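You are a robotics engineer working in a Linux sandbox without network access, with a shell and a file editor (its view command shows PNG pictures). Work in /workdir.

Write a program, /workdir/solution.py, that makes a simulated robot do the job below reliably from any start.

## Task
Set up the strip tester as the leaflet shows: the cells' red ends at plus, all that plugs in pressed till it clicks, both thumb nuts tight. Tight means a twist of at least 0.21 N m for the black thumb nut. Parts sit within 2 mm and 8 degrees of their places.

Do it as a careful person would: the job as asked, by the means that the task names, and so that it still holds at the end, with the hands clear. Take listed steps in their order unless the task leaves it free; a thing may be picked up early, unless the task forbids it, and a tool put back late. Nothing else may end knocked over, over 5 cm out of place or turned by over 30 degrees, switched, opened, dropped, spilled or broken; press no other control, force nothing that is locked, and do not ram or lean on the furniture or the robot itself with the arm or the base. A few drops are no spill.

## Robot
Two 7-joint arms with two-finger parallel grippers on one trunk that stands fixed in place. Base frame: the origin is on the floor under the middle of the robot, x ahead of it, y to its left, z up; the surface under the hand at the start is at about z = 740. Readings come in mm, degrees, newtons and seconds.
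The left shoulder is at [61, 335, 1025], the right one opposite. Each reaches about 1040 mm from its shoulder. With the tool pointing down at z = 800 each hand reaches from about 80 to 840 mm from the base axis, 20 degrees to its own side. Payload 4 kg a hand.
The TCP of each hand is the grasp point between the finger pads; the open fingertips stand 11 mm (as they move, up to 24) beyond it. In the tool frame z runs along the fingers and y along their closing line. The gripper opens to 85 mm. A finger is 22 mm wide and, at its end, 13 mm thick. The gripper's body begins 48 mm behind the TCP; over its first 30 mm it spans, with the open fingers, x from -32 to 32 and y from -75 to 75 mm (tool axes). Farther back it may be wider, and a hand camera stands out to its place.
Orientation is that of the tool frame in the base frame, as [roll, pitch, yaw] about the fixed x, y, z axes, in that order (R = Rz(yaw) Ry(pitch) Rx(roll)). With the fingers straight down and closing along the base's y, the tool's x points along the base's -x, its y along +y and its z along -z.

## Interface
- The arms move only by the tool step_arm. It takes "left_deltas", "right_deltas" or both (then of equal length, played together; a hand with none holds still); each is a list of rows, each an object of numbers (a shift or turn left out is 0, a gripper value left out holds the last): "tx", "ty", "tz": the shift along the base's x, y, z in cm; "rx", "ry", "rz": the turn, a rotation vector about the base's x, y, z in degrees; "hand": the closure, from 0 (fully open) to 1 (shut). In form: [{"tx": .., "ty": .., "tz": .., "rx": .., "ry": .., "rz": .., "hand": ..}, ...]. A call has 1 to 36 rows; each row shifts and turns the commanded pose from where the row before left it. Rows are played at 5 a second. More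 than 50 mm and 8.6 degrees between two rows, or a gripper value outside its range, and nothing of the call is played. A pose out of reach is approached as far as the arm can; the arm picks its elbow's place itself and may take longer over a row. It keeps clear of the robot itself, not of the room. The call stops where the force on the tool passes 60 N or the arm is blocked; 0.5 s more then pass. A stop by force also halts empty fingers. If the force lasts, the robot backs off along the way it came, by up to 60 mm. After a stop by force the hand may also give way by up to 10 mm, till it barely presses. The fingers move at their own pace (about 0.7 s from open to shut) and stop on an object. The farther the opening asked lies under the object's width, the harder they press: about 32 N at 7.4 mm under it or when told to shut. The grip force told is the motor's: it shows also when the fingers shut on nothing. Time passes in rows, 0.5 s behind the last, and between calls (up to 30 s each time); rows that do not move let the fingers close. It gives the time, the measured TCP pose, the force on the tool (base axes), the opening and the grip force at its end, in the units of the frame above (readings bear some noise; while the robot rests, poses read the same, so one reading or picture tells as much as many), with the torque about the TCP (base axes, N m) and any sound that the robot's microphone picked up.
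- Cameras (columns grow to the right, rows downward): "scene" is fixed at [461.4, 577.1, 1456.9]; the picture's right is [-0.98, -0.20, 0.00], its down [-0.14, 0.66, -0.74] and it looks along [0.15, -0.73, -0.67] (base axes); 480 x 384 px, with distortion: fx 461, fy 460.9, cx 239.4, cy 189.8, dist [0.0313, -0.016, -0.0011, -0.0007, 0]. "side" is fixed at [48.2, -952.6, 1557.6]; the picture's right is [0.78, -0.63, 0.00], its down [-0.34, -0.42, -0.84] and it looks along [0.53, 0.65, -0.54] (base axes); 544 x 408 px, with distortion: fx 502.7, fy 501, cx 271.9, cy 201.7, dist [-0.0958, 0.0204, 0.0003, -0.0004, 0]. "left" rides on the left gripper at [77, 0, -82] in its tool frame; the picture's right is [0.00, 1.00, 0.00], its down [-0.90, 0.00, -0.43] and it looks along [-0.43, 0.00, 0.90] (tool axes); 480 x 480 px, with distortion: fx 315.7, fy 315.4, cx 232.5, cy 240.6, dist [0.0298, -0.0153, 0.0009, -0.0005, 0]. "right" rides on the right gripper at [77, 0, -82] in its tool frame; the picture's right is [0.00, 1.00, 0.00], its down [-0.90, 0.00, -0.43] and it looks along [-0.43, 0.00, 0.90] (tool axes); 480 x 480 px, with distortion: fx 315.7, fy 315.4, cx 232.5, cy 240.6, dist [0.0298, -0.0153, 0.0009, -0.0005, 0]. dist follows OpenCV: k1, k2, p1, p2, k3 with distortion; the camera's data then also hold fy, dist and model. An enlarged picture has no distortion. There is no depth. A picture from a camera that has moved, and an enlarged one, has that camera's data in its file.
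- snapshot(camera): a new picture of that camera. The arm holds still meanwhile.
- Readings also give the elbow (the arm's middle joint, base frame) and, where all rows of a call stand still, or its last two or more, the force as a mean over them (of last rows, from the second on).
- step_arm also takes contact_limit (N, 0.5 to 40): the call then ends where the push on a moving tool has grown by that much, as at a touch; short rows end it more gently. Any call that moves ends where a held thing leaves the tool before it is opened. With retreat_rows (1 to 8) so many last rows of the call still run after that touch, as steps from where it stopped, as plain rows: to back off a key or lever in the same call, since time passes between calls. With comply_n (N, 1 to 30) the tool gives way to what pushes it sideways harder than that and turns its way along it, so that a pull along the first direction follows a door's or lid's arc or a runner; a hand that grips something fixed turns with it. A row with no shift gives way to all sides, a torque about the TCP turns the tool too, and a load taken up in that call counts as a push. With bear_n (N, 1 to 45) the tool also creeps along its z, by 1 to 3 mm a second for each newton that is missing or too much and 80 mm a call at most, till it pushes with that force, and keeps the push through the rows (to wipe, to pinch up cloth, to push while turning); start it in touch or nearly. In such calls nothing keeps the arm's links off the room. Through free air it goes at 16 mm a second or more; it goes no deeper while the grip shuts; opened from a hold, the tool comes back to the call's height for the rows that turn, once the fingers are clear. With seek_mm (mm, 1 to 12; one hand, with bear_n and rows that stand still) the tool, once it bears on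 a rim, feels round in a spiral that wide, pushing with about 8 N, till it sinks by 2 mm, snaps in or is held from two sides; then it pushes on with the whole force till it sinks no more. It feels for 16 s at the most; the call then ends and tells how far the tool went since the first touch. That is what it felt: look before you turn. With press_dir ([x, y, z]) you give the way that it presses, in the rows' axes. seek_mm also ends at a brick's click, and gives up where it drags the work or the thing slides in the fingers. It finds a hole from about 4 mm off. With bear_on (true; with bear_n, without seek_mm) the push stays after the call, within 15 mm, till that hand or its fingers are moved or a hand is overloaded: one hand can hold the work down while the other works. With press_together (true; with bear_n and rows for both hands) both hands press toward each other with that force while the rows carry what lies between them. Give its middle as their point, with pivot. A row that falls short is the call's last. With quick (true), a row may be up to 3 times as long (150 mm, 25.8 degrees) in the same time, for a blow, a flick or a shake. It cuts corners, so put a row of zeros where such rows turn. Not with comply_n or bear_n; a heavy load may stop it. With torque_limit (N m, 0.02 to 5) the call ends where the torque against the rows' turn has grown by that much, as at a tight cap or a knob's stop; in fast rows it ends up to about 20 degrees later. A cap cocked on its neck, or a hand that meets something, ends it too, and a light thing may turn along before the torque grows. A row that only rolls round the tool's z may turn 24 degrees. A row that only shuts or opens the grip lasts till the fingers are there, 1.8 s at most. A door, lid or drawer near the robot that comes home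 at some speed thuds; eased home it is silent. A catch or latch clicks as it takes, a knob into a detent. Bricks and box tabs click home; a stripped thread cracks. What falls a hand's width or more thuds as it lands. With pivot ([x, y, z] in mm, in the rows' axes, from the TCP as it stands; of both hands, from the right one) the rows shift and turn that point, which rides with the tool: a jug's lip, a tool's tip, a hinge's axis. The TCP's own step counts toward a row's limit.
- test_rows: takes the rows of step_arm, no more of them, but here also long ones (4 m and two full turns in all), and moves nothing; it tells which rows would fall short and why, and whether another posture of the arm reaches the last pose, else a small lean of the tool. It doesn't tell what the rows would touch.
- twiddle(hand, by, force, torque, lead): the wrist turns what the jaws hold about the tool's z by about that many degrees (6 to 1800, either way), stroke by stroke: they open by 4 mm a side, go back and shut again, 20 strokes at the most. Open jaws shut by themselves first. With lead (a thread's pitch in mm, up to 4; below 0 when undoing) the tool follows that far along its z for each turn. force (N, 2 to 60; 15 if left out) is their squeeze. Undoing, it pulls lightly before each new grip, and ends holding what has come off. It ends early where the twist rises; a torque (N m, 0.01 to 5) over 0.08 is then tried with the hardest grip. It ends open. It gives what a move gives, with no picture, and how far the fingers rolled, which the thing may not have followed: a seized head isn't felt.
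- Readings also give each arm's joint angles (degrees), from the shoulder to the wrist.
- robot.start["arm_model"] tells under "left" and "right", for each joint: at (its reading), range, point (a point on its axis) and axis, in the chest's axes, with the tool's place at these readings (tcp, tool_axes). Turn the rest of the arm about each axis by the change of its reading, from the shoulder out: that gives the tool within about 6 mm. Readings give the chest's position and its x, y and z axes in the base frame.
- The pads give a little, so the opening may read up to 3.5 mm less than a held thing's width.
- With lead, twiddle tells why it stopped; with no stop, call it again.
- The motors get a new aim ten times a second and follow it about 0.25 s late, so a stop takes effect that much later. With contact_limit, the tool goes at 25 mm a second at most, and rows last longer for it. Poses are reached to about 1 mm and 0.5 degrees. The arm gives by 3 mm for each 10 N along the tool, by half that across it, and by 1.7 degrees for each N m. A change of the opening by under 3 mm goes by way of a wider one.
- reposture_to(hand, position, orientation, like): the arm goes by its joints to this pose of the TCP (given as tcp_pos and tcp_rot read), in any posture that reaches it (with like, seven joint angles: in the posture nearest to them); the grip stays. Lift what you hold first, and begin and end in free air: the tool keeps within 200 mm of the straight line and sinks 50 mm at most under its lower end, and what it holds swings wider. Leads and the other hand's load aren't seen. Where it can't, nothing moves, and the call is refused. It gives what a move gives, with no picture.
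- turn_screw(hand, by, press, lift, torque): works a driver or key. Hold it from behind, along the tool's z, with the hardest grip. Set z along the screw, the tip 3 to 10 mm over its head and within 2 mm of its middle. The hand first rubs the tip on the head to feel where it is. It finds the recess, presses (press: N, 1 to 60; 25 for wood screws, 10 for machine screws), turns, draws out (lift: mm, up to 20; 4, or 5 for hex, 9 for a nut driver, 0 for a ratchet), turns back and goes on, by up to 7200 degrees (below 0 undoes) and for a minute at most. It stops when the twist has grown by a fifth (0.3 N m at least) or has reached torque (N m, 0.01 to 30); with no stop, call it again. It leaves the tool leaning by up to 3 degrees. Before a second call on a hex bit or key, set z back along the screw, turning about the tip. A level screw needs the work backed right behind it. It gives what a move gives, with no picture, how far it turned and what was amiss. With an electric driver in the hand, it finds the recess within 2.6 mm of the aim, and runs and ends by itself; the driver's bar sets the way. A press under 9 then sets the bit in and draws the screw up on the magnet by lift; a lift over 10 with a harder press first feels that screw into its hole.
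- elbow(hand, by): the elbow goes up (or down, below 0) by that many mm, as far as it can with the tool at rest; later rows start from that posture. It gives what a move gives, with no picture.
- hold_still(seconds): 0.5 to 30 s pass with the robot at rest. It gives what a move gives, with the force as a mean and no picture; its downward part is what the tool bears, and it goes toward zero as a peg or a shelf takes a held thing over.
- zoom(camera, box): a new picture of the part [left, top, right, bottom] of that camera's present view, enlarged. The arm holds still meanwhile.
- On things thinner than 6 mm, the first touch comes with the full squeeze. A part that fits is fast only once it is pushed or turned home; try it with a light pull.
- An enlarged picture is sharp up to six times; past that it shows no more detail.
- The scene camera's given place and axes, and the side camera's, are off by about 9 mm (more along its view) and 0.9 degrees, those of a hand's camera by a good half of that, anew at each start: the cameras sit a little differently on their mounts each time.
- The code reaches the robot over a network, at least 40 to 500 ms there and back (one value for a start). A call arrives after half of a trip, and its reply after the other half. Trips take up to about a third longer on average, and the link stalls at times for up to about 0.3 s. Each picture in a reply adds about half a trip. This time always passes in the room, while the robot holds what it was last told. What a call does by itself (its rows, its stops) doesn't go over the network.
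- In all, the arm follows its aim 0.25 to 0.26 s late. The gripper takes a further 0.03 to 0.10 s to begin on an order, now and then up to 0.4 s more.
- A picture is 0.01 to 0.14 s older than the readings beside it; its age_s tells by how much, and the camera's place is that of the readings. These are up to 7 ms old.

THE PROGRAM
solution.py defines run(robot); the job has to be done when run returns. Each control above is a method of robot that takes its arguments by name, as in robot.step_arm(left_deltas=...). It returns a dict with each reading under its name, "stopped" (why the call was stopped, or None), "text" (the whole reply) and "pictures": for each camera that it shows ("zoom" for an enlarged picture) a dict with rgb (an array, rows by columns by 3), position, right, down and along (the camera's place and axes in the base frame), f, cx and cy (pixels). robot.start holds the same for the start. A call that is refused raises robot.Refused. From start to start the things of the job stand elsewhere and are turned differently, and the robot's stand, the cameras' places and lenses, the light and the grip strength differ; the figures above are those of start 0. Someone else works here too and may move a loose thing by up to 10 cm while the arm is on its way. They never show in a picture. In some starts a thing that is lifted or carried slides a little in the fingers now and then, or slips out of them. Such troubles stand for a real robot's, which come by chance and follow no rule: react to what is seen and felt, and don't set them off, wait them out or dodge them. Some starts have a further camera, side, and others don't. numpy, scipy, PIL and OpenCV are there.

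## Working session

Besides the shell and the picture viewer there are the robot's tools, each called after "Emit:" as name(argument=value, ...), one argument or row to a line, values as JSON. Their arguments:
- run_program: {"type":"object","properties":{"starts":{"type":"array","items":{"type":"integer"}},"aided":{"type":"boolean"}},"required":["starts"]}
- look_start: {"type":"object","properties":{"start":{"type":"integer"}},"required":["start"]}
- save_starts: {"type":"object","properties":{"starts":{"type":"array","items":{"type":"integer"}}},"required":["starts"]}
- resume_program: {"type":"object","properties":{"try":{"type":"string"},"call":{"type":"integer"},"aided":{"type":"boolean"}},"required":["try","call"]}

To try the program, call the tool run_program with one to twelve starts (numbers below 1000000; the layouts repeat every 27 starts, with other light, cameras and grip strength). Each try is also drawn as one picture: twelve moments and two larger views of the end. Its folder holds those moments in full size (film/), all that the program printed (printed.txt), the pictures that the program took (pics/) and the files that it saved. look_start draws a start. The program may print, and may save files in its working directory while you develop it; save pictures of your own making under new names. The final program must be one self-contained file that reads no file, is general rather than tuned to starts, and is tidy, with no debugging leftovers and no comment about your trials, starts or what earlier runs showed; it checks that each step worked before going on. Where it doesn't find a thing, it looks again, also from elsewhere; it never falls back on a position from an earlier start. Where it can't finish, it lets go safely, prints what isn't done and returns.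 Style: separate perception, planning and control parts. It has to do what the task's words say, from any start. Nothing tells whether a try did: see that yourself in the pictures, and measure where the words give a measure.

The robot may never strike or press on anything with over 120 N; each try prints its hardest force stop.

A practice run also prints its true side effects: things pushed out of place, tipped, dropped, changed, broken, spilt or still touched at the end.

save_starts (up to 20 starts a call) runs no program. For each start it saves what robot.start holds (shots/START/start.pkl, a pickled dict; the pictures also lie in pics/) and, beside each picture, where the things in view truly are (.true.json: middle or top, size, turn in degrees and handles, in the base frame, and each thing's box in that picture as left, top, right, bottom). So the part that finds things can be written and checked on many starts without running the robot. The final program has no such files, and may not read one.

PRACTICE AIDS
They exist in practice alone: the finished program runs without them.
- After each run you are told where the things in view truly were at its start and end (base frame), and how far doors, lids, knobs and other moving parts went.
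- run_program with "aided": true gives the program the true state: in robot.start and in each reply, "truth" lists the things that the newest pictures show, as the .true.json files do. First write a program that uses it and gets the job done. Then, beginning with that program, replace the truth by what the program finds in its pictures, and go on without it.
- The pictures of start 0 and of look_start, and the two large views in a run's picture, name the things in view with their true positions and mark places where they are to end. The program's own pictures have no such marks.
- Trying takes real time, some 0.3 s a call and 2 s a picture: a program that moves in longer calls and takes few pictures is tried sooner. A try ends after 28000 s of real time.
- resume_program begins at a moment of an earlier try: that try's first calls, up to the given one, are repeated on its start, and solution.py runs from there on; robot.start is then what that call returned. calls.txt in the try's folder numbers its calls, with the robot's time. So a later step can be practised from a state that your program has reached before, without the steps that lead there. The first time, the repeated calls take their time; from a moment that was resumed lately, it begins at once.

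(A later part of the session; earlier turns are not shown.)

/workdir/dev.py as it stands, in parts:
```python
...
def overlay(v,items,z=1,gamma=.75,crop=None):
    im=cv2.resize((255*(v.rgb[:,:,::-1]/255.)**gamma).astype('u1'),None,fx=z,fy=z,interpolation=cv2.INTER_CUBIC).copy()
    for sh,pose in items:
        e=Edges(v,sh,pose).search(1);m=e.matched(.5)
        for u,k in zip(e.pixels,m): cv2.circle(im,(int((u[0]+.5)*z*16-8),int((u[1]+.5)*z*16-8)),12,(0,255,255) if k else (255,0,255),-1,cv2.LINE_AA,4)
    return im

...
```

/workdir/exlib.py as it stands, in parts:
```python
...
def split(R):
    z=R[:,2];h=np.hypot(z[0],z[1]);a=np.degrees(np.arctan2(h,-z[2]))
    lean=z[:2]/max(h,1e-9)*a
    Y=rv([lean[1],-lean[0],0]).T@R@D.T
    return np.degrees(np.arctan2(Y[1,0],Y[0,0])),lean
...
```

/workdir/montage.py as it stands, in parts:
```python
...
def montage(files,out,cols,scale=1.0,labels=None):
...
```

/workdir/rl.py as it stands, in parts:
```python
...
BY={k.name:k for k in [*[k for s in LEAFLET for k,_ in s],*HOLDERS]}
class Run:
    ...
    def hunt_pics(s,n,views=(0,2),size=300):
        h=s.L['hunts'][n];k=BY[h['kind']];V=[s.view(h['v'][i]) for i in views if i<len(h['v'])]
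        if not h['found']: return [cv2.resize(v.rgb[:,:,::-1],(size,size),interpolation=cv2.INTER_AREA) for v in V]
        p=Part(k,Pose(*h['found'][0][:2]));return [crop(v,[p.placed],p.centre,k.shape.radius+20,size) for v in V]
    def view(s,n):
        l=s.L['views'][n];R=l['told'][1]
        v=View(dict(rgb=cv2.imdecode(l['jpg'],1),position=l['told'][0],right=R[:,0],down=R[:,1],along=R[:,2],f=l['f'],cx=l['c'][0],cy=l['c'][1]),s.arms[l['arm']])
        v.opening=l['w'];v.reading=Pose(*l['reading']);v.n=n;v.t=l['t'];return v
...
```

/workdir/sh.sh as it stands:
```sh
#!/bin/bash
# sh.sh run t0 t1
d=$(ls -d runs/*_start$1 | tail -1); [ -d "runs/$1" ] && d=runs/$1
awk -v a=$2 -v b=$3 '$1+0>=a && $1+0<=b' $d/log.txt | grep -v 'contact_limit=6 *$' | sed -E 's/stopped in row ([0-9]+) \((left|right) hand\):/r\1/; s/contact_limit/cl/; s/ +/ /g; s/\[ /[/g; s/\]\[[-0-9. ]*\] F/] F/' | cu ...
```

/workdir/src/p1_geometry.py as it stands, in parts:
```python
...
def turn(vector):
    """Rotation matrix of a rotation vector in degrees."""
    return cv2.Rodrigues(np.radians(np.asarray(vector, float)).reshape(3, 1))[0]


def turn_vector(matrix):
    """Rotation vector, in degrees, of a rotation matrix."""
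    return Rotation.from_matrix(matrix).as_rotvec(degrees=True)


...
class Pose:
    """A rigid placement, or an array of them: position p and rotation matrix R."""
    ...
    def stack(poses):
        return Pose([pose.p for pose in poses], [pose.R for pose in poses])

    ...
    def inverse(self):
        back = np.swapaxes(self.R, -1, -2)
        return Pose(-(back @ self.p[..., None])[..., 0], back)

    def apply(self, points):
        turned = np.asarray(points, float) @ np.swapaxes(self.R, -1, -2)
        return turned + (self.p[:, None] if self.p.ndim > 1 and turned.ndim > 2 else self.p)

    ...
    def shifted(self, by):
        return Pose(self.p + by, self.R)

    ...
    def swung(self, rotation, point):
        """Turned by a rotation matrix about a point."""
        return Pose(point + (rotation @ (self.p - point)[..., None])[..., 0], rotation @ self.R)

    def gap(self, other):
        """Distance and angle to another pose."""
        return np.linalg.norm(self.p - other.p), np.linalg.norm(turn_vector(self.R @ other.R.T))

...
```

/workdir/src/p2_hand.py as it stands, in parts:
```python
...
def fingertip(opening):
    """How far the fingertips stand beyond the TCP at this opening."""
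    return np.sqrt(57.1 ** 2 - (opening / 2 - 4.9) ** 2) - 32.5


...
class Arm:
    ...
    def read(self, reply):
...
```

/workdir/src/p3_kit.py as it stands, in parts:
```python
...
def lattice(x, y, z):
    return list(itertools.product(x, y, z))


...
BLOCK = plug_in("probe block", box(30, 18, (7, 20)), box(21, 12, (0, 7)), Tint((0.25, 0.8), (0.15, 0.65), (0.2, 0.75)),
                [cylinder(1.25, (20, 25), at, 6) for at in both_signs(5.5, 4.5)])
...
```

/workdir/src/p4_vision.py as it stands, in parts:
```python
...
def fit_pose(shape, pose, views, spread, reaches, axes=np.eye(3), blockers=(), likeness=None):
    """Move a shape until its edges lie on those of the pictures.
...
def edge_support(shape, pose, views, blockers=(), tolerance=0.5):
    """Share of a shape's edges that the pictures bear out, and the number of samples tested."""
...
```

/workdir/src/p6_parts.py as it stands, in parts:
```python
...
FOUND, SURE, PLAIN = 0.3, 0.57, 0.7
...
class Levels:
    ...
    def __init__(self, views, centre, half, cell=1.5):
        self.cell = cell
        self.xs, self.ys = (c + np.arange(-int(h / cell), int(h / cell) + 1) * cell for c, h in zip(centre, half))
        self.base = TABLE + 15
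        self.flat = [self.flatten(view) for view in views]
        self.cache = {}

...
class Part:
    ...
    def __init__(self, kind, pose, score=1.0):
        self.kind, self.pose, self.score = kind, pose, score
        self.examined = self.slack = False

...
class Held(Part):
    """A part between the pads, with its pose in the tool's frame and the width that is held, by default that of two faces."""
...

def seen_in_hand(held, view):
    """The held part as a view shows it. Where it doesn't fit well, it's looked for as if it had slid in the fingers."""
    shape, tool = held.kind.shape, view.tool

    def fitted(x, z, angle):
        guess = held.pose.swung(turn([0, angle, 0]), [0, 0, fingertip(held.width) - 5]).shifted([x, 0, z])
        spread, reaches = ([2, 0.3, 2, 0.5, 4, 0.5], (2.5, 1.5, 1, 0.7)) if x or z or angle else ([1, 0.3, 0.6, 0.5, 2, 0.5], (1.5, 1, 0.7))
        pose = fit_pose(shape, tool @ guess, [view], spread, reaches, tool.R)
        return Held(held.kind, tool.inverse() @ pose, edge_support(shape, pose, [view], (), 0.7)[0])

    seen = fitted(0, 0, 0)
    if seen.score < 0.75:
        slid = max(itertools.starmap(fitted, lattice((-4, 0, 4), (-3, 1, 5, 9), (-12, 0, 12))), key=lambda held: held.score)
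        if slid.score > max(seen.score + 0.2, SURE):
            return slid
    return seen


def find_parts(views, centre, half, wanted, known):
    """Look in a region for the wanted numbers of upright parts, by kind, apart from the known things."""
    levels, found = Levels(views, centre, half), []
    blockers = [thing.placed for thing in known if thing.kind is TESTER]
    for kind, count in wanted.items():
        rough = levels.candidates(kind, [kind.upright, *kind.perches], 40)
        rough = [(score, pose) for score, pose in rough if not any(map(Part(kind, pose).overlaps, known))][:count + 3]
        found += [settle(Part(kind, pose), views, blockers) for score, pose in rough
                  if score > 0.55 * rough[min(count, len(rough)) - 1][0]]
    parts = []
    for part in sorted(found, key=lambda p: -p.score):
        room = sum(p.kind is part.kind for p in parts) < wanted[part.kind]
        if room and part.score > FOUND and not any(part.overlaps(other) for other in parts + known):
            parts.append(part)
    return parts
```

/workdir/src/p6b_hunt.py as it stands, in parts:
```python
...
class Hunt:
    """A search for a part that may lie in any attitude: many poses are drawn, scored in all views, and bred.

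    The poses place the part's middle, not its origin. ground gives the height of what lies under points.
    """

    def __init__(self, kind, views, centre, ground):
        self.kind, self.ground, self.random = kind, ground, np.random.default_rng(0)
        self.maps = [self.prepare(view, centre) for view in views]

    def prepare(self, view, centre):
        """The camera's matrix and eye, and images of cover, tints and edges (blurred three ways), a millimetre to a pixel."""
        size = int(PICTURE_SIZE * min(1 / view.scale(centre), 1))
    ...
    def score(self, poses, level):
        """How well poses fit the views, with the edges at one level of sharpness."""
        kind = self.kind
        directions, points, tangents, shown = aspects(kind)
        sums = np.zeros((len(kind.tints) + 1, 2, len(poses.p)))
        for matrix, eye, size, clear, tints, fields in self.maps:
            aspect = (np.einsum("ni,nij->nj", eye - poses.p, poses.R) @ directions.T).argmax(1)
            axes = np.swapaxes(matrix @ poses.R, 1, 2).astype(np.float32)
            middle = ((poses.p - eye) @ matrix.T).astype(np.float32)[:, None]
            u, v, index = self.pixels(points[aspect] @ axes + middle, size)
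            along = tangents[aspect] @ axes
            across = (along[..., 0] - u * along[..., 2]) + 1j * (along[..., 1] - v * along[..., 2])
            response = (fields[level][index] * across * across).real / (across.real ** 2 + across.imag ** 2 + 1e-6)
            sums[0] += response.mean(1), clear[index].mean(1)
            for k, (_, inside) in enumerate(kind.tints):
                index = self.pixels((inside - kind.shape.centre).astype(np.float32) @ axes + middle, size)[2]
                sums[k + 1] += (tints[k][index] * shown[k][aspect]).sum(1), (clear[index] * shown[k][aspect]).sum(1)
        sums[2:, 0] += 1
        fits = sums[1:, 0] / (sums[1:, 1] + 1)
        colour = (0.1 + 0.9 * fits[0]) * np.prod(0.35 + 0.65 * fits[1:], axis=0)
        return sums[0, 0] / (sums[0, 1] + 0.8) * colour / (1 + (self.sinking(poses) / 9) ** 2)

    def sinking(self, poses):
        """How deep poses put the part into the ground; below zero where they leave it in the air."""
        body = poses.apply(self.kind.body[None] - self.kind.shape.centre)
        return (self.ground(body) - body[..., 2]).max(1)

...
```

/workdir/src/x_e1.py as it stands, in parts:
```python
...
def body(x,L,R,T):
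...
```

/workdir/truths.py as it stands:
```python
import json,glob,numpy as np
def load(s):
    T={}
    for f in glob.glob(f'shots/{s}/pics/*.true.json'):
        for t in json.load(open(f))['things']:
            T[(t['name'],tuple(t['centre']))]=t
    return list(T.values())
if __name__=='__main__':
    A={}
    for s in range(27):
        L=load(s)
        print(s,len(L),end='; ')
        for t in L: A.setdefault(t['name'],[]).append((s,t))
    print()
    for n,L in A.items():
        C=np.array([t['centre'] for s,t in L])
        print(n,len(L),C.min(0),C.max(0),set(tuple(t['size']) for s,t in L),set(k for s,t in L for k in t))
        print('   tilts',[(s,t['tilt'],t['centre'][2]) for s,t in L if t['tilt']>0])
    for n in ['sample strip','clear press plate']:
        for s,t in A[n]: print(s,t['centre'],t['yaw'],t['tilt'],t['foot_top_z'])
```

```bash
cd /workdir && ./sh.sh 122 643 668 170; echo; ./sh.sh 122 690 708 170; echo;  ./sh.sh 122 740 760 170; ./sh.sh 122 800 832 170
```

```text
 643.7 . travel L 5 [738.1 218.0 993.6] y140 l[6 -11] e [-0.2 1.0 -0.3] 0.1 F [-0.2 0.4 -0.2] T [0 0 -2] w85.0/0 sw17 0,54,-16,34,4,86,31 
 643.7 ~ verify end stop v92 s0.99 c1.00 [-1.1 -1.5 -0.2][0.2 -0.3 -0.1]
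 643.7 verify -> True
 643.7 plan#11 5.6s
 643.7 TAKE <move 10.9 R <end stop [646.1 -141.5 754.0] t90 h5 s0.92> pick [644.5 -150.5 775.3] y-100 l[3 20] w48 to [503.0 186.0 754.0] STAGE>
 653.7 . travel L 12 [380.4 470.7 1029.9] y70 l[0 0] e [0.4 0.7 -0.1] 0.2 F [-0.1 -0.5 0.1] T [-1 2 1] w85.0/0 sw10 -58,10,-40,101,7,71,126 
 657.5 . travel R 12 [641.8 -169.6 858.6] y-100 l[3 19] e [0.8 1.2 1.9] 0.2 F [0.2 0.1 0.1] T [3 2 0] w54.4/0 sw1 6,46,1,77,-25,55,89 
 657.5 ~ sight end stop v96 s0.92 c1.00 [0.3 0.4 0.0][-0.0 0.0 0.1]
 659.8 . travel R 4 [646.1 -150.7 804.9] y-100 l[3 19] e [1.3 -0.5 0.6] 0.2 F [0.0 0.1 0.7] T [2 -4 -1] w54.4/0 sw0 8,51,1,78,-26,49,90 
 661.8 . slide R 6 [644.4 -150.7 783.8] y-100 l[4 19] e [-0.4 -0.5 8.5] 0.3 F [0.5 0.7 0.6] T [-1 0 -1] w54.4/0 sw2 cl=5 STOP:r6 TOUCH
 663.5 . release R 5 [645.7 -150.4 805.0] y-100 l[4 19] e [0.4 -0.0 0.5] 0.0 F [0.1 0.4 0.4] T [0 2 1] w54.4/0 sw1 
 663.5 EXAMINE <end stop [646.4 -141.1 754.0] t90 h-2 s0.92> 25
 666.8 . travel R 9 [583.5 -246.2 922.4] y-140 l[18 31] e [-2.4 0.5 -0.7] 0.3 F [0.4 -0.3 0.8] T [-3 0 2] w85.3/0 sw3 -14,30,-5,103,-48,44,85 

 696.8 . travel R 11 [381.5 -471.2 1028.7] y-70 l[0 0] e [1.5 -1.2 -1.3] 0.2 F [0.1 0.0 1.0] T [-1 5 -1] w85.3/0 sw1 -18,7,6,102,-1,71,135 
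 701.7 . travel L 17 [652.8 -111.4 860.7] y80 l[-3 -20] e [1.4 -0.5 1.0] 0.4 F [0.2 -0.7 0.5] T [1 1 0] w54.2/0 sw33 22,70,-33,30,13,76,65 
 701.7 ~ sight end stop v101 s1.00 c1.00 [0.1 0.3 0.0][-0.0 0.0 -0.0]
 704.8 . travel L 4 [649.8 -132.5 806.2] y80 l[-3 -20] e [1.7 -1.7 1.9] 0.4 F [0.3 0.4 -0.3] T [2 2 -3] w54.2/0 sw33 24,74,-32,30,13,72,65 
 706.7 . slide L 6 [647.1 -127.7 777.4] y80 l[-4 -20] e [-1.0 3.1 -0.9] 0.3 F [-0.6 -0.2 -0.2] T [0 4 2] w54.2/0 sw33 cl=5 

 742.3 . travel L 16 [378.5 471.0 1029.0] y70 l[0 0] e [-1.5 1.0 -1.0] 0.3 F [-0.1 0.2 1.4] T [-3 2 0] w85.4/0 sw7 -48,8,-27,102,4,71,130 
 753.2 . travel R 43 [633.8 -205.2 867.2] y80 l[9 49] e [-1.1 -0.3 0.1] 0.1 F [0.2 0.0 -0.3] T [3 -1 2] w66.6/0 sw14 -0,52,20,86,-71,74,-46 
 753.2 ~ sight end stop v106 s0.85 c0.80 [-0.2 0.5 0.0][0.0 -0.0 -0.2]
 757.1 . travel R 12 [643.3 -159.0 799.0] y80 l[9 49] e [0.7 0.1 0.4] 0.1 F [0.5 -0.3 0.1] T [1 3 0] w66.6/0 sw14 3,59,18,86,-77,68,-41 
 759.1 . slide R 6 [643.6 -159.7 783.4] y80 l[9 49] e [1.0 -0.6 9.8] 0.2 F [0.0 0.0 1.4] T [-3 -10 -2] w66.6/0 sw14 cl=5 STOP:r6 TOUCH
 801.5 . travel L 17 [655.8 -76.1 835.8] y80 l[-9 -49] e [-2.0 -1.1 0.3] 0.1 F [0.3 -1.4 0.8] T [4 -2 2] w54.4/0 sw39 2,72,-39,52,-16,57,94 
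 801.5 ~ sight end stop v111 s0.98 c1.00 [-0.2 0.3 -0.0][-0.0 0.0 -0.2]
 803.7 . travel L 4 [650.2 -119.2 801.5] y80 l[-9 -49] e [0.4 0.8 -1.3] 0.2 F [0.7 -0.5 -0.5] T [-4 -2 0] w54.4/0 sw39 6,76,-39,49,-16,54,94 
 805.9 . slide L 7 [650.2 -119.1 772.1] y80 l[-9 -49] e [0.4 0.9 0.1] 0.2 F [0.1 0.1 0.0] T [-1 2 2] w54.4/0 sw41 cl=5 
 807.8 . take L 1 [650.2 -119.0 772.5] y80 l[-9 -49] e [0.2 0.6 0.5] 0.1 F [-0.4 -0.5 0.9] T [1 2 2] w47.9/42 sw40 
 809.1 . slide L 3 [649.6 -119.1 778.8] y80 l[-9 -49] e [-0.5 0.3 0.6] 0.1 F [0.6 -0.3 -0.4] T [3 2 -2] w47.9/43 sw40 cl=12 
 810.6 . slide L 3 [650.1 -119.0 800.4] y80 l[-9 -49] e [0.2 0.3 -0.0] 0.1 F [-0.7 1.0 -0.7] T [-1 2 0] w47.9/42 sw39 
 810.6 take -> <end stop [0.2 0.2 29.1] t40 h180 s0.98>
 810.6 SET_DOWN L <end stop [0.2 0.2 29.1] t40 h180 s0.98> [511.0 293.9 754.0]
 816.6 . travel L 23 [516.4 300.0 779.6] y60 l[-25 -43] e [2.2 0.6 -0.9] 0.3 F [0.0 0.1 -0.4] T [3 1 0] w47.9/43 sw38 -34,72,-37,70,-2,80,129 
 816.6 ~ inhand end stop v112 s0.95 [0.2 0.3 0.5][-0.1 0.4 0.1]
 818.8 . slide L 8 [514.7 299.2 772.5] y60 l[-25 -43] e [0.0 -0.4 11.7] 0.3 F [-0.1 0.1 0.1] T [-2 -4 0] w47.9/42 sw37 cl=3 STOP:r6 TOUCH
 821.1 . release L 5 [513.4 300.3 794.2] y60 l[-25 -43] e [-1.4 1.1 0.0] 0.6 F [0.0 -0.4 0.1] T [0 -2 -3] w61.4/0 sw38 
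 821.1 plan#15 0.4s
 821.1 TAKE <move 2.9 L <end stop [502.9 279.5 754.0] t90 h-120 s1.00> pick [495.2 266.1 768.5] y60 l[20 35] w48 to [758.9 40.1 774.0] fit>
 826.1 . travel L 16 [476.3 232.6 839.7] y60 l[20 35] e [0.5 -0.1 0.2] 0.2 F [-1.1 -0.7 -1.0] T [-2 -3 0] w66.0/0 sw4 45,39,7,112,50,49,40 
 826.1 ~ sight end stop v113 s0.53 c0.33 [0.1 0.8 0.0][0.0 -0.0 -0.1]
 826.1 EXAMINE <end stop [503.1 280.3 754.0] t90 h13 s0.53>
 830.5 . travel L 13 [466.5 257.2 957.2] y120 l[10 6] e [0.4 -0.6 -0.5] 0.2 F [-0.2 -0.5 -0.4] T [-2 -1 4] w85.3/0 sw0 20,14,5,109,10,49,39 
```

```bash
cd /workdir && export OMP_NUM_THREADS=1 OPENBLAS_NUM_THREADS=1; cat > sf.py <<'E'
exec(open('rl.py').read())
# sf.py START:v,v,... START:h3 ...
o=[];lab=[];S=int(os.environ.get('S',280))
for a in sys.argv[1:]:
    d,items=a.split(':');r=Run(d)
    for it in items.split(','):
        if it[0]=='h':
            ps=r.hunt_pics(int(it[1:]),size=S);o+=ps;lab+=[f'{d} {it}']*len(ps)
        elif it[0]=='r':
            o.append(cv2.resize((255*(r.view(int(it[1:])).rgb[:,:,::-1]/255.)**.75).astype('u1'),(S,S),interpolation=cv2.INTER_AREA));lab.append(f'{d} {it}')
        else:
            f=[f for f in r.fits if f['v'][0]==int(it)][-1];v=r.view(int(it))
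            o.append(cv2.resize(overlay(v,[(BY[f['kind']].shape,Pose(*f['b']))]),(S,S),interpolation=cv2.INTER_AREA));lab.append(f"{d} v{it} {f['by'][:6]} {f['s']:.2f}")
montage(o,'v/a.png',int(os.environ.get('C',5)),1,lab)
E
./sh.sh 113 150 160 200 | grep '~'; ./sh.sh 113 815 826 200; python3 sf.py 113:27,28,29,h10,105,106,128,h16 122:96,106,113,h14
```

```text
 151.8 ~ sight probe block v26 s0.99 c1.00 [-0.0 0.3 0.0][0.0 0.0 0.0]
 157.8 ~ sight probe block v27 s1.00 c1.00 [-0.0 0.3 -0.0][0.0 0.0 -0.5]
 818.4 . travel L 11 [476.3 51.4 851.5] y91 l[0 -33] e [-1.4 1.0 0.5] 0.2 F [0.5 0.6 -0.1] T [0 -1 0] w66.4/0 sw29 -13,44,-42,108,-9,26,80 
 818.4 ~ sight end stop v105 s0.99 c1.00 [0.2 -0.3 -0.0][0.0 -0.0 -0.1]
 820.4 . travel L 4 [478.6 17.2 799.6] y91 l[0 -33] e [0.4 0.3 -1.4] 0.3 F [0.2 -0.4 0.7] T [-1 -3 0] w66.4/0 sw30 -6,51,-39,107,-7,18,78 
 822.0 . slide L 5 [479.2 17.5 775.2] y90 l[0 -34] e [1.1 0.6 -0.8] 0.2 F [0.1 -0.7 -0.3] T [-2 0 -3] w66.4/0 sw32 cl=5 
 823.8 . take L 1 [479.0 17.5 775.5] y90 l[0 -34] e [0.4 0.4 -0.2] 0.1 F [1.2 0.1 -1.5] T [1 -1 -2] w47.9/36 sw32 
 825.0 . slide L 3 [479.5 16.7 781.6] y90 l[0 -34] e [0.8 -0.6 0.0] 0.2 F [0.3 -0.2 -1.1] T [-3 -2 -1] w47.9/36 sw31 cl=12 
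```

View /workdir/v/a.png

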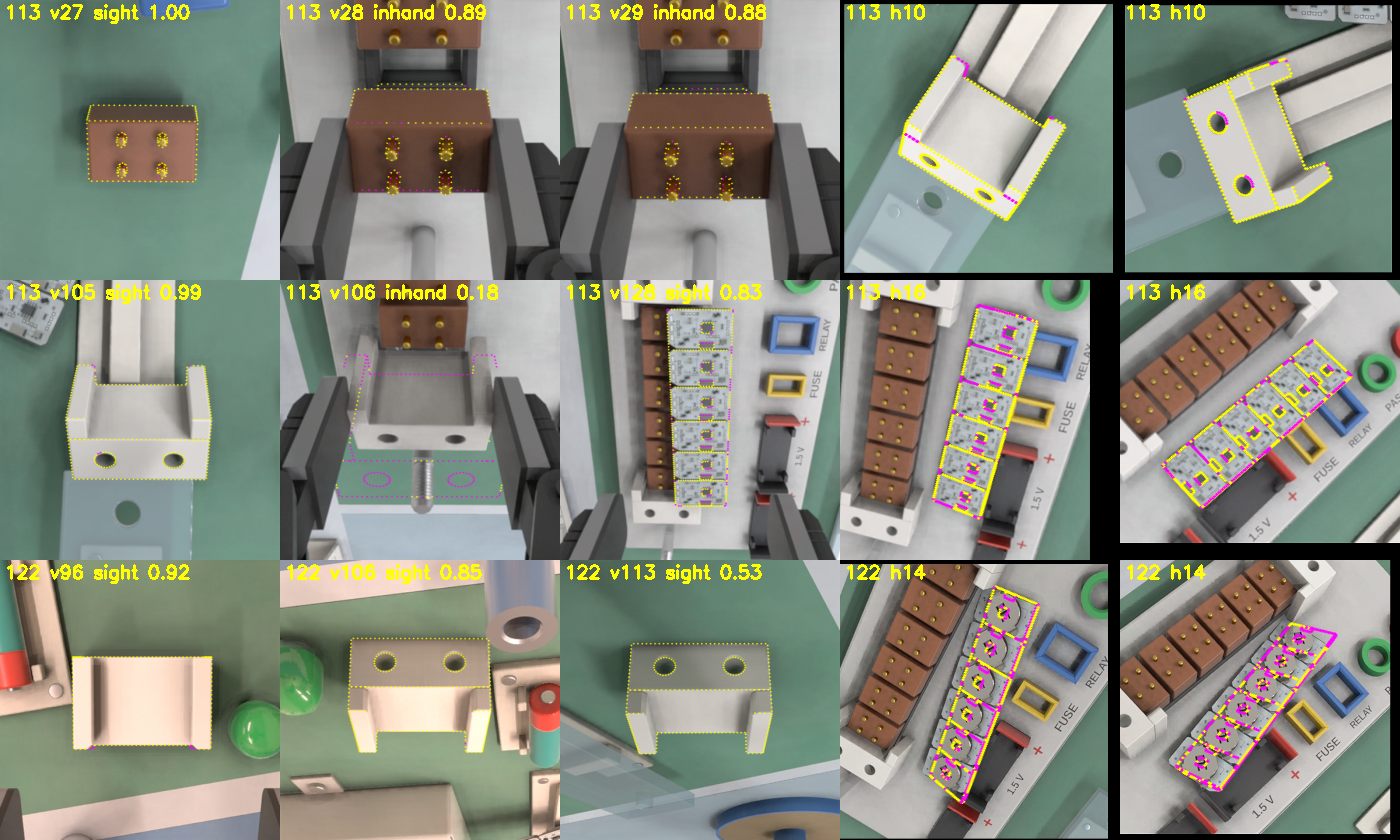

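```bash
cd /workdir && export OMP_NUM_THREADS=1 OPENBLAS_NUM_THREADS=1; python3 - <<'E'
s=open('src/p6_parts.py').read()
a=s.index('def seen_in_hand');b=s.index('def find_parts')
s=s[:a]+s[b:]
open('src/p6_parts.py','w').write(s)
s=open('src/p6b_hunt.py').read()
s=s.replace('''    The poses place the part's middle, not its origin. ground gives the height of what lies under points.
''','''    The poses place the part's middle, not its origin. ground gives the height of what lies under points, if it rests.
''')
s=s.replace("def __init__(self, kind, views, centre, ground):","def __init__(self, kind, views, centre, ground=None):")
s=s.replace("/ (1 + (self.sinking(poses) / 9) ** 2)","/ (1 + (self.sinking(poses) / 9) ** 2 if self.ground else 1)")
s+='''

def seen_in_hand(held, view):
    """The held part as a view shows it. Where it doesn't fit well, it's looked for as if it had slid in the fingers."""
    kind, shape, tool = held.kind, held.kind.shape, view.tool

    def fitted(guess, spread, reaches):
        pose = fit_pose(shape, tool @ guess, [view], spread, reaches, tool.R)
        return Held(kind, tool.inverse() @ pose, edge_support(shape, pose, [view], (), 0.6)[0])

    seen = fitted(held.pose, [1, 0.3, 0.6, 0.5, 2, 0.5], (1.5, 1, 0.7))
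    moved = np.linalg.norm(seen.centre - held.centre) > 2
    if seen.score > 0.75 and not moved:
        return seen
    pad = np.array([0, 0, fingertip(held.width) - 5])
    slid = Pose.stack([held.pose.swung(turn([0, angle, 0]), pad) for angle in np.arange(-60, 61, 100 / max(shape.radius, 20))])
    slid = Pose((slid.p[:, None] + lattice(range(-16, 17, 2), [0], range(-6, 27, 2))).reshape(-1, 3), np.repeat(slid.R, 17 * 17, 0))
    slid = slid[np.linalg.norm(slid.apply(kind.body[None])[..., ::2] - pad[::2], axis=2).min(1) < 14]
    scores = Hunt(kind, [view], tool.apply(held.centre)).scores(tool @ slid @ Pose(shape.centre), 1)
    guesses = [seen.pose, *[slid[k] for k in np.argsort(-scores)[:12]]]
    best = max((fitted(guess, [3, 0.3, 3, 0.5, 8, 0.5], (2, 1.5, 1, 0.7)) for guess in guesses), key=lambda held: held.score)
    return best if best.score > max(seen.score + (0.03 if moved else 0.2), SURE) else seen
'''
open('src/p6b_hunt.py','w').write(s)
E
cat > t_ih.py <<'E'
exec(open('rl.py').read())
import collections
st=collections.defaultdict(list);o=[];lab=[]
for d in sorted(glob.glob('runs/01[78]_*'))+sys.argv[1:]:
    r=Run(d)
    for f in r.fits:
        if f['by']!='inhand':continue
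        v=r.view(f['v'][0]);k=BY[f['kind']];h=Held(k,v.tool.inverse()@Pose(*f['a']));t=time.time();s=seen_in_hand(h,v);t=time.time()-t
        n=edge_support(k.shape,v.tool@s.pose,[v])[1];st[k.name].append(round(s.score,2));dd=s.centre-h.centre;an=turn_vector(s.pose.R@h.pose.R.T)
        if s.score<.7 or np.linalg.norm(dd)>1.8 or np.linalg.norm(an)>3:
            print(d[-3:],v.n,k.name,f'old{f["s"]:.2f} new{s.score:.2f} n{n:.0f}',dd.round(1),an.round(0),f'{t:.1f}s')
            o.append(cv2.resize(overlay(v,[(k.shape,v.tool@s.pose)]),(280,280),interpolation=cv2.INTER_AREA));lab.append(f'{d[-3:]} {v.n} {s.score:.2f}')
for k,x in st.items():print(k,len(x),*sorted(x)[:9])
montage(o[:15],'v/a.png',5,1,lab[:15])
E
python3 t_ih.py
```

```text
114 22 probe block old0.80 new0.98 n148 [-1.   0.1  4.2] [ 0. -3. -0.] 0.6s
114 24 probe block old0.62 new0.98 n153 [-1.7  0.1  6.2] [ 0. -3.  0.] 0.6s
132 47 probe block old0.36 new0.83 n81 [10.   0.1 -7.2] [ -0. -58.   0.] 0.6s
132 50 probe block old0.40 new0.66 n161 [ 3.8 -0.1 15.1] [-0. -6. -0.] 0.9s
132 51 probe block old0.37 new0.68 n152 [ 5.8  0.  18.4] [ 0. 34. -0.] 0.5s
132 52 probe block old0.28 new0.69 n119 [ 0.3  0.1 -2.3] [  0. -67.   0.] 0.6s
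132 54 probe block old0.30 new0.71 n143 [-7.   0.1  7.8] [  0. -64.   0.] 0.6s
132 55 probe block old0.32 new0.67 n127 [-6.4  0.1  7.8] [  0. -62.   0.] 0.5s
132 56 probe block old0.26 new0.66 n120 [-3.2  0.1  6.7] [  0. -57.   0.] 0.5s
132 58 probe block old0.53 new0.58 n136 [ 0.6 -0.1 -0. ] [-0. -0.  0.] 0.5s
132 59 probe block old0.64 new0.62 n136 [0.4 0.  0. ] [ 0. -1.  0.] 0.5s
132 60 probe block old0.39 new0.72 n148 [-14.5   0.1  16.2] [ 0. 50.  0.] 0.5s
132 62 probe block old0.36 new0.79 n125 [-10.4  -0.1  10. ] [-0. 47.  0.] 0.5s
132 63 probe block old0.47 new0.78 n131 [-10.4   0.1  10.2] [-0. 48.  0.] 0.5s
132 64 probe block old0.31 new0.72 n128 [-9.8 -0.1  9.5] [-0. 48.  0.] 0.5s
132 66 probe block old0.33 new0.81 n131 [-10.1   0.1   9.4] [ 0. 48.  0.] 0.5s
132 67 probe block old0.44 new0.46 n134 [-0.1 -0.1  0.1] [-0.  0. -0.] 0.5s
132 68 probe block old0.28 new0.70 n127 [-8.9 -0.1  8.3] [-0. 48.  0.] 0.5s
132 70 probe block old0.32 new0.81 n123 [-9.6 -0.   8.8] [-0. 46.  0.] 0.5s
132 71 probe block old0.40 new0.81 n135 [-11.5   0.1  11.3] [ 0. 48. -0.] 0.5s
132 72 probe block old0.30 new0.72 n133 [-10.4   0.1  10.5] [ 0. 48. -0.] 0.5s
132 74 probe block old0.44 new0.66 n180 [-13.9   0.1  15.9] [-0. -8.  0.] 0.6s
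132 75 probe block old0.48 new0.46 n134 [ 0.  -0.1  0.1] [-0. -0.  0.] 0.5s
132 76 probe block old0.39 new0.73 n130 [-10.   -0.   10.1] [-0. 49.  0.] 0.5s
132 78 probe block old0.47 new0.50 n134 [-0.2 -0.1 -0. ] [-0. -0. -0.] 0.5s
132 79 probe block old0.52 new0.51 n134 [0. 0. 0.] [ 0. -0. -0.] 0.5s
132 80 probe block old0.39 new0.70 n128 [-8.   0.1  8.7] [ 0. 49.  0.] 0.7s
113 106 end stop old0.18 new0.94 n204 [-6.8  0.  23.3] [-0.  9.  0.] 1.2s
113 107 end stop old0.14 new0.96 n203 [-8.1 -0.  22.8] [-0.  5.  0.] 0.6s
122 53 probe block old0.97 new0.70 n109 [-1.   0.2  7. ] [  0. -40.   0.] 0.7s
probe block 69 0.46 0.46 0.5 0.51 0.58 0.62 0.66 0.66 0.66
end stop 13 0.87 0.91 0.92 0.93 0.93 0.93 0.94 0.96 0.96
sample strip 2 0.86 0.88
spacer sleeve 4 0.81 0.88 0.91 0.92
press plate 1 0.94
thumb nut 2 0.78 0.96
cell 2 0.82 0.91
fuse 1 0.97
relay 1 0.81
green lamp 1 0.95
red lamp 1 0.9
```

View /workdir/v/a.png

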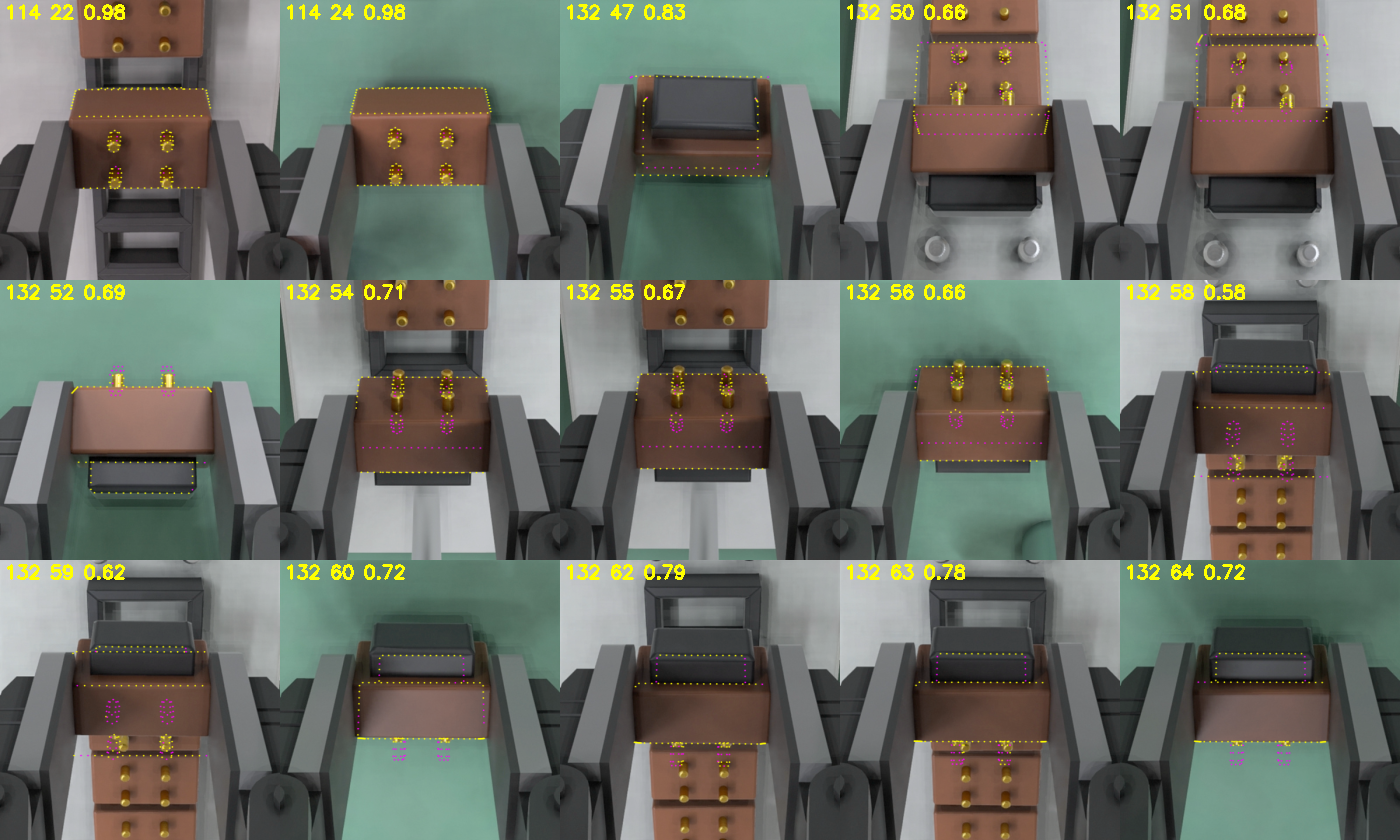

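```bash
cd /workdir && export OMP_NUM_THREADS=1 OPENBLAS_NUM_THREADS=1; python3 - <<'E'
s=open('src/p6b_hunt.py').read()
a=s.index('def seen_in_hand')
s=s[:a]+'''def seen_in_hand(held, view):
    """The held part as a view shows it. Where it doesn't fit well, it's looked for as if it had slid in the fingers."""
    kind, shape, tool = held.kind, held.kind.shape, view.tool

    def fitted(guess, spread=(3, 0.3, 3, 0.5, 6, 0.5), reaches=(2, 1.5, 1, 0.7)):
        pose = fit_pose(shape, tool @ guess, [view], spread, reaches, tool.R)
        return Held(kind, tool.inverse() @ pose, edge_support(shape, pose, [view], (), 0.6)[0])

    seen = fitted(held.pose, (1, 0.3, 0.6, 0.5, 2, 0.5), (1.5, 1, 0.7))
    if seen.score > 0.9:
        return seen
    pad = np.array([0, 0, fingertip(held.width) - 5])
    swung = Pose.stack([held.pose.swung(turn([0, angle, 0]), pad) for angle in np.arange(-180, 180, 120 / max(shape.radius, 20))])
    shifts = lattice(range(-16, 17, 2), [0], range(-6, 27, 2))
    slid = Pose((swung.p[:, None] + shifts).reshape(-1, 3), np.repeat(swung.R, len(shifts), 0))
    scores = Hunt(kind, [view], tool.apply(held.centre)).scores(tool @ slid @ Pose(shape.centre), 1)
    guesses = [held.pose.shifted(-depth * tool.R[2] * [1, 0, 1]) for depth in (2, 4, 7, 10)] + [slid[k] for k in np.argsort(-scores)[:10]]
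    best = max(map(fitted, guesses), key=lambda other: other.score - 0.002 * sum(other.pose.gap(held.pose)))
    return best if best.score > max(seen.score + 0.1, 0.85) else seen
'''
open('src/p6b_hunt.py','w').write(s)
E
sed -i 's/if s.score<.7 or/if d[-3:]=="132" and v.n>55:continue\n        if s.score<.8 or/' t_ih.py; python3 t_ih.py; grep "v53" runs/018_start122/log.txt | cut -c1-200
```

```text
114 22 probe block old0.80 new0.98 n148 [-1.   0.1  4.2] [ 0. -3. -0.] 0.6s
114 23 probe block old0.86 new0.98 n148 [-1.3  0.1  3.2] [ 0. -3. -0.] 0.7s
114 24 probe block old0.62 new0.98 n153 [-1.6  0.1  6. ] [ 0. -3.  0.] 0.6s
121 51 spacer sleeve old0.81 new0.94 n37 [-6.4  0.1 -2.2] [  0. -24.   0.] 0.4s
121 57 thumb nut old0.76 new0.78 n82 [ 0.4 -0.1 -0. ] [-0. -1. -0.] 0.7s
121 63 cell old0.83 new1.00 n59 [-0.4 -0.   2.8] [-0.  1. -0.] 0.8s
132 47 probe block old0.36 new0.97 n98 [1.4 0.3 4. ] [ -0. -90.   0.] 0.6s
132 50 probe block old0.40 new0.42 n112 [ 0.6 -0.   0.2] [-0. -1. -0.] 0.7s
132 51 probe block old0.37 new0.43 n111 [-0. -0. -0.] [-0. -0.  0.] 0.6s
132 52 probe block old0.28 new0.25 n111 [-0.  0. -0.] [-0. -0.  0.] 0.6s
132 54 probe block old0.30 new0.35 n137 [-0.6  0.  -0.1] [ 0.  1. -0.] 0.6s
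132 55 probe block old0.32 new0.40 n136 [-0.1 -0.1 -0. ] [-0. -0.  0.] 0.6s
113 106 end stop old0.18 new0.94 n204 [-6.7  0.  23.2] [-0. 10.  0.] 0.7s
113 107 end stop old0.14 new0.96 n204 [-8.1 -0.  22.8] [-0.  6.  0.] 0.8s
122 53 probe block old0.97 new0.95 n141 [-0.   0.3  3.2] [ 0. -0.  0.] 0.6s
122 62 probe block old0.80 new0.77 n125 [-0.2  0.1  0.1] [ 0.  0. -0.] 0.6s
probe block 69 0.25 0.26 0.29 0.29 0.31 0.31 0.35 0.35 0.36
end stop 13 0.87 0.91 0.92 0.93 0.93 0.93 0.94 0.96 0.96
sample strip 2 0.86 0.88
spacer sleeve 4 0.88 0.91 0.92 0.94
press plate 1 0.94
thumb nut 2 0.78 0.96
cell 2 0.91 1.0
fuse 1 0.97
relay 1 0.98
green lamp 1 0.95
red lamp 1 0.9
 354.1  ~ inhand probe block v53 s0.97 [0.7 0.3 2.2][0.2 0.1 0.1]
4464.7    hunt#103 v530+4 r160 37s <sample strip [833.3   6.6 754.1] t94 h90 s0.45> <sample strip [794.6  94.7 787.9] t106 h90 s0.44>
4505.8     hunt#104 v534+4 r12 16s <sample strip [834.2   8.1 753.8] t97 h90 s0.48> <sample strip [834.2  10.4 753.8] t97 h90 s0.48> <sample strip [833.5  13.8 754.0] t94 h90 s0.46>
4533.9     hunt#105 v538+4 r12 19s <sample strip [787.8  90.1 803.7] t100 h90 s0.45> <sample strip [786.8 122.0 806.9] t103 h88 s0.42> <sample strip [796.3  89.2 782.6] t120 h-92 s0.42>
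```

View /workdir/v/a.png

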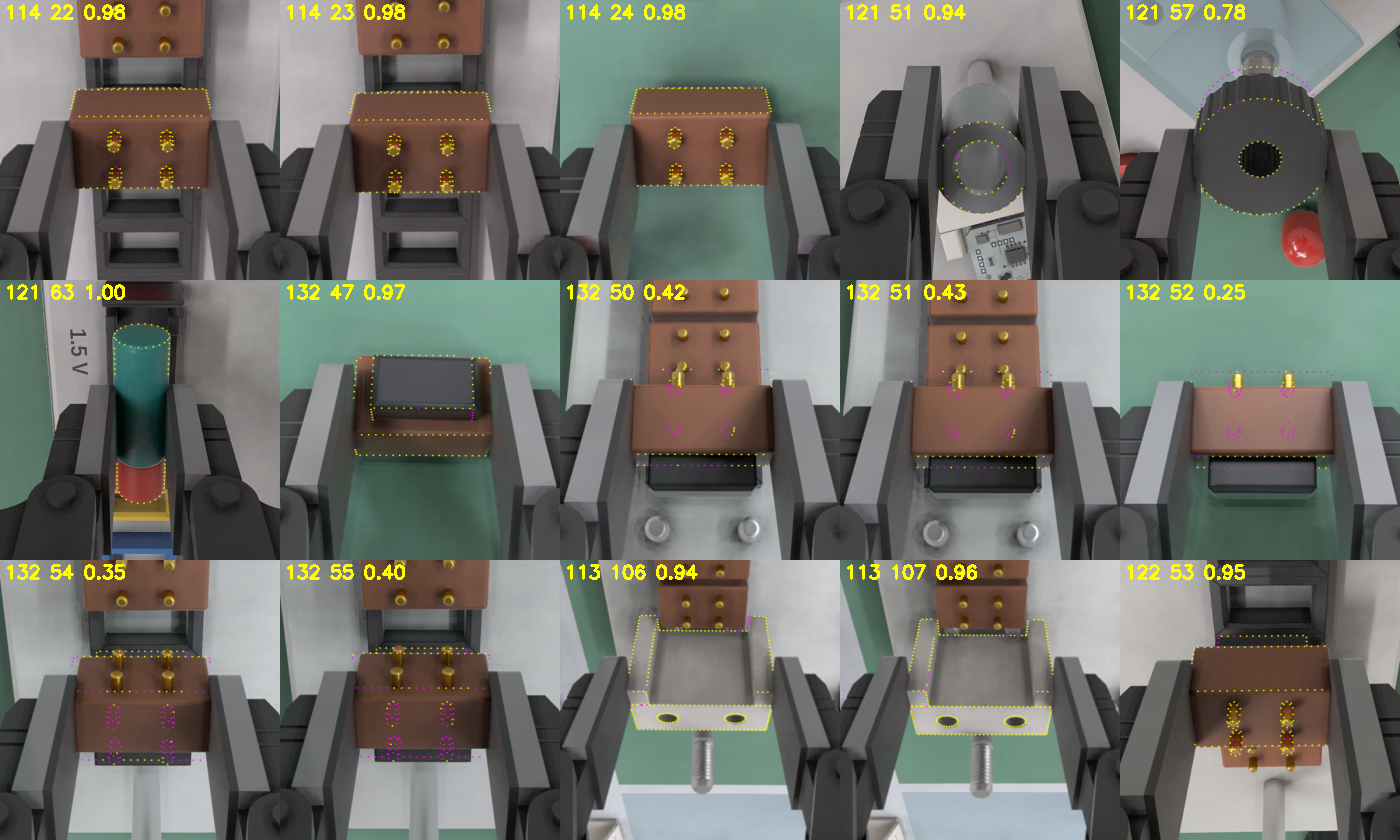

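```bash
cd /workdir && export OMP_NUM_THREADS=1 OPENBLAS_NUM_THREADS=1; cat > t_x.py <<'E'
exec(open('rl.py').read())
r=Run('113');o=[];lab=[]
f=[f for f in r.fits if f['v'][0]==28][0];v=r.view(28);k=BLOCK;h=Held(k,v.tool.inverse()@Pose(*f['a']));print(h.pose.p,h.centre)
res=[]
for x,z,a in lattice((-4,-2,0,2),(0,2,4,6,8),(-15,-7,0,7,15)):
    g=h.pose.swung(turn([0,a,0]),h.centre).shifted([x,0,z]);p=fit_pose(k.shape,v.tool@g,[v],(3,.3,3,.5,6,.5),(2,1.5,1,.7),v.tool.R);q=Held(k,v.tool.inverse()@p)
    res.append((edge_support(k.shape,p,[v],(),.6)[0],edge_support(k.shape,p,[v],(),.3)[0],(q.centre-h.centre).round(1),turn_vector(q.pose.R@h.pose.R.T).round(0),p))
res.sort(key=lambda t:-t[1]);seen=[]
for t in res:
    key=(round(t[2][2]),round(t[3][1]/2))
    if key not in seen and len(seen)<6:
        seen.append(key);print(*t[:4]);o.append(overlay(v,[(k.shape,t[4])]));lab.append(str(key))
s=seen_in_hand(h,v);print(s.score,s.centre-h.centre)
montage(o[:3],'v/a.png',3,1,lab[:3])
E
python3 t_x.py
```

```text
[ 3.95  0.   34.49] [ 3.91  0.   21.99]
0.8647140864714087 0.8312412831241285 [-0.3 -0.   2.2] [-0. -1. -0.]
0.8698727015558698 0.7538896746817537 [ 0.6 -0.   0.9] [ 0.  3. -0.]
0.8619246861924688 0.7503486750348676 [-0.7 -0.   2.7] [-0. -1. -0.]
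0.889818688981869 0.7489539748953974 [ 0.4 -0.   1.1] [ 0. -2. -0.]
0.7751060820367752 0.7369165487977367 [-1.7 -0.1  4.7] [-0.  6.  0.]
0.808988764044944 0.7162921348314607 [-1.3 -0.1  3.9] [-0.  4. -0.]
0.882845188284519 [ 0.14 -0.02  1.52]
```

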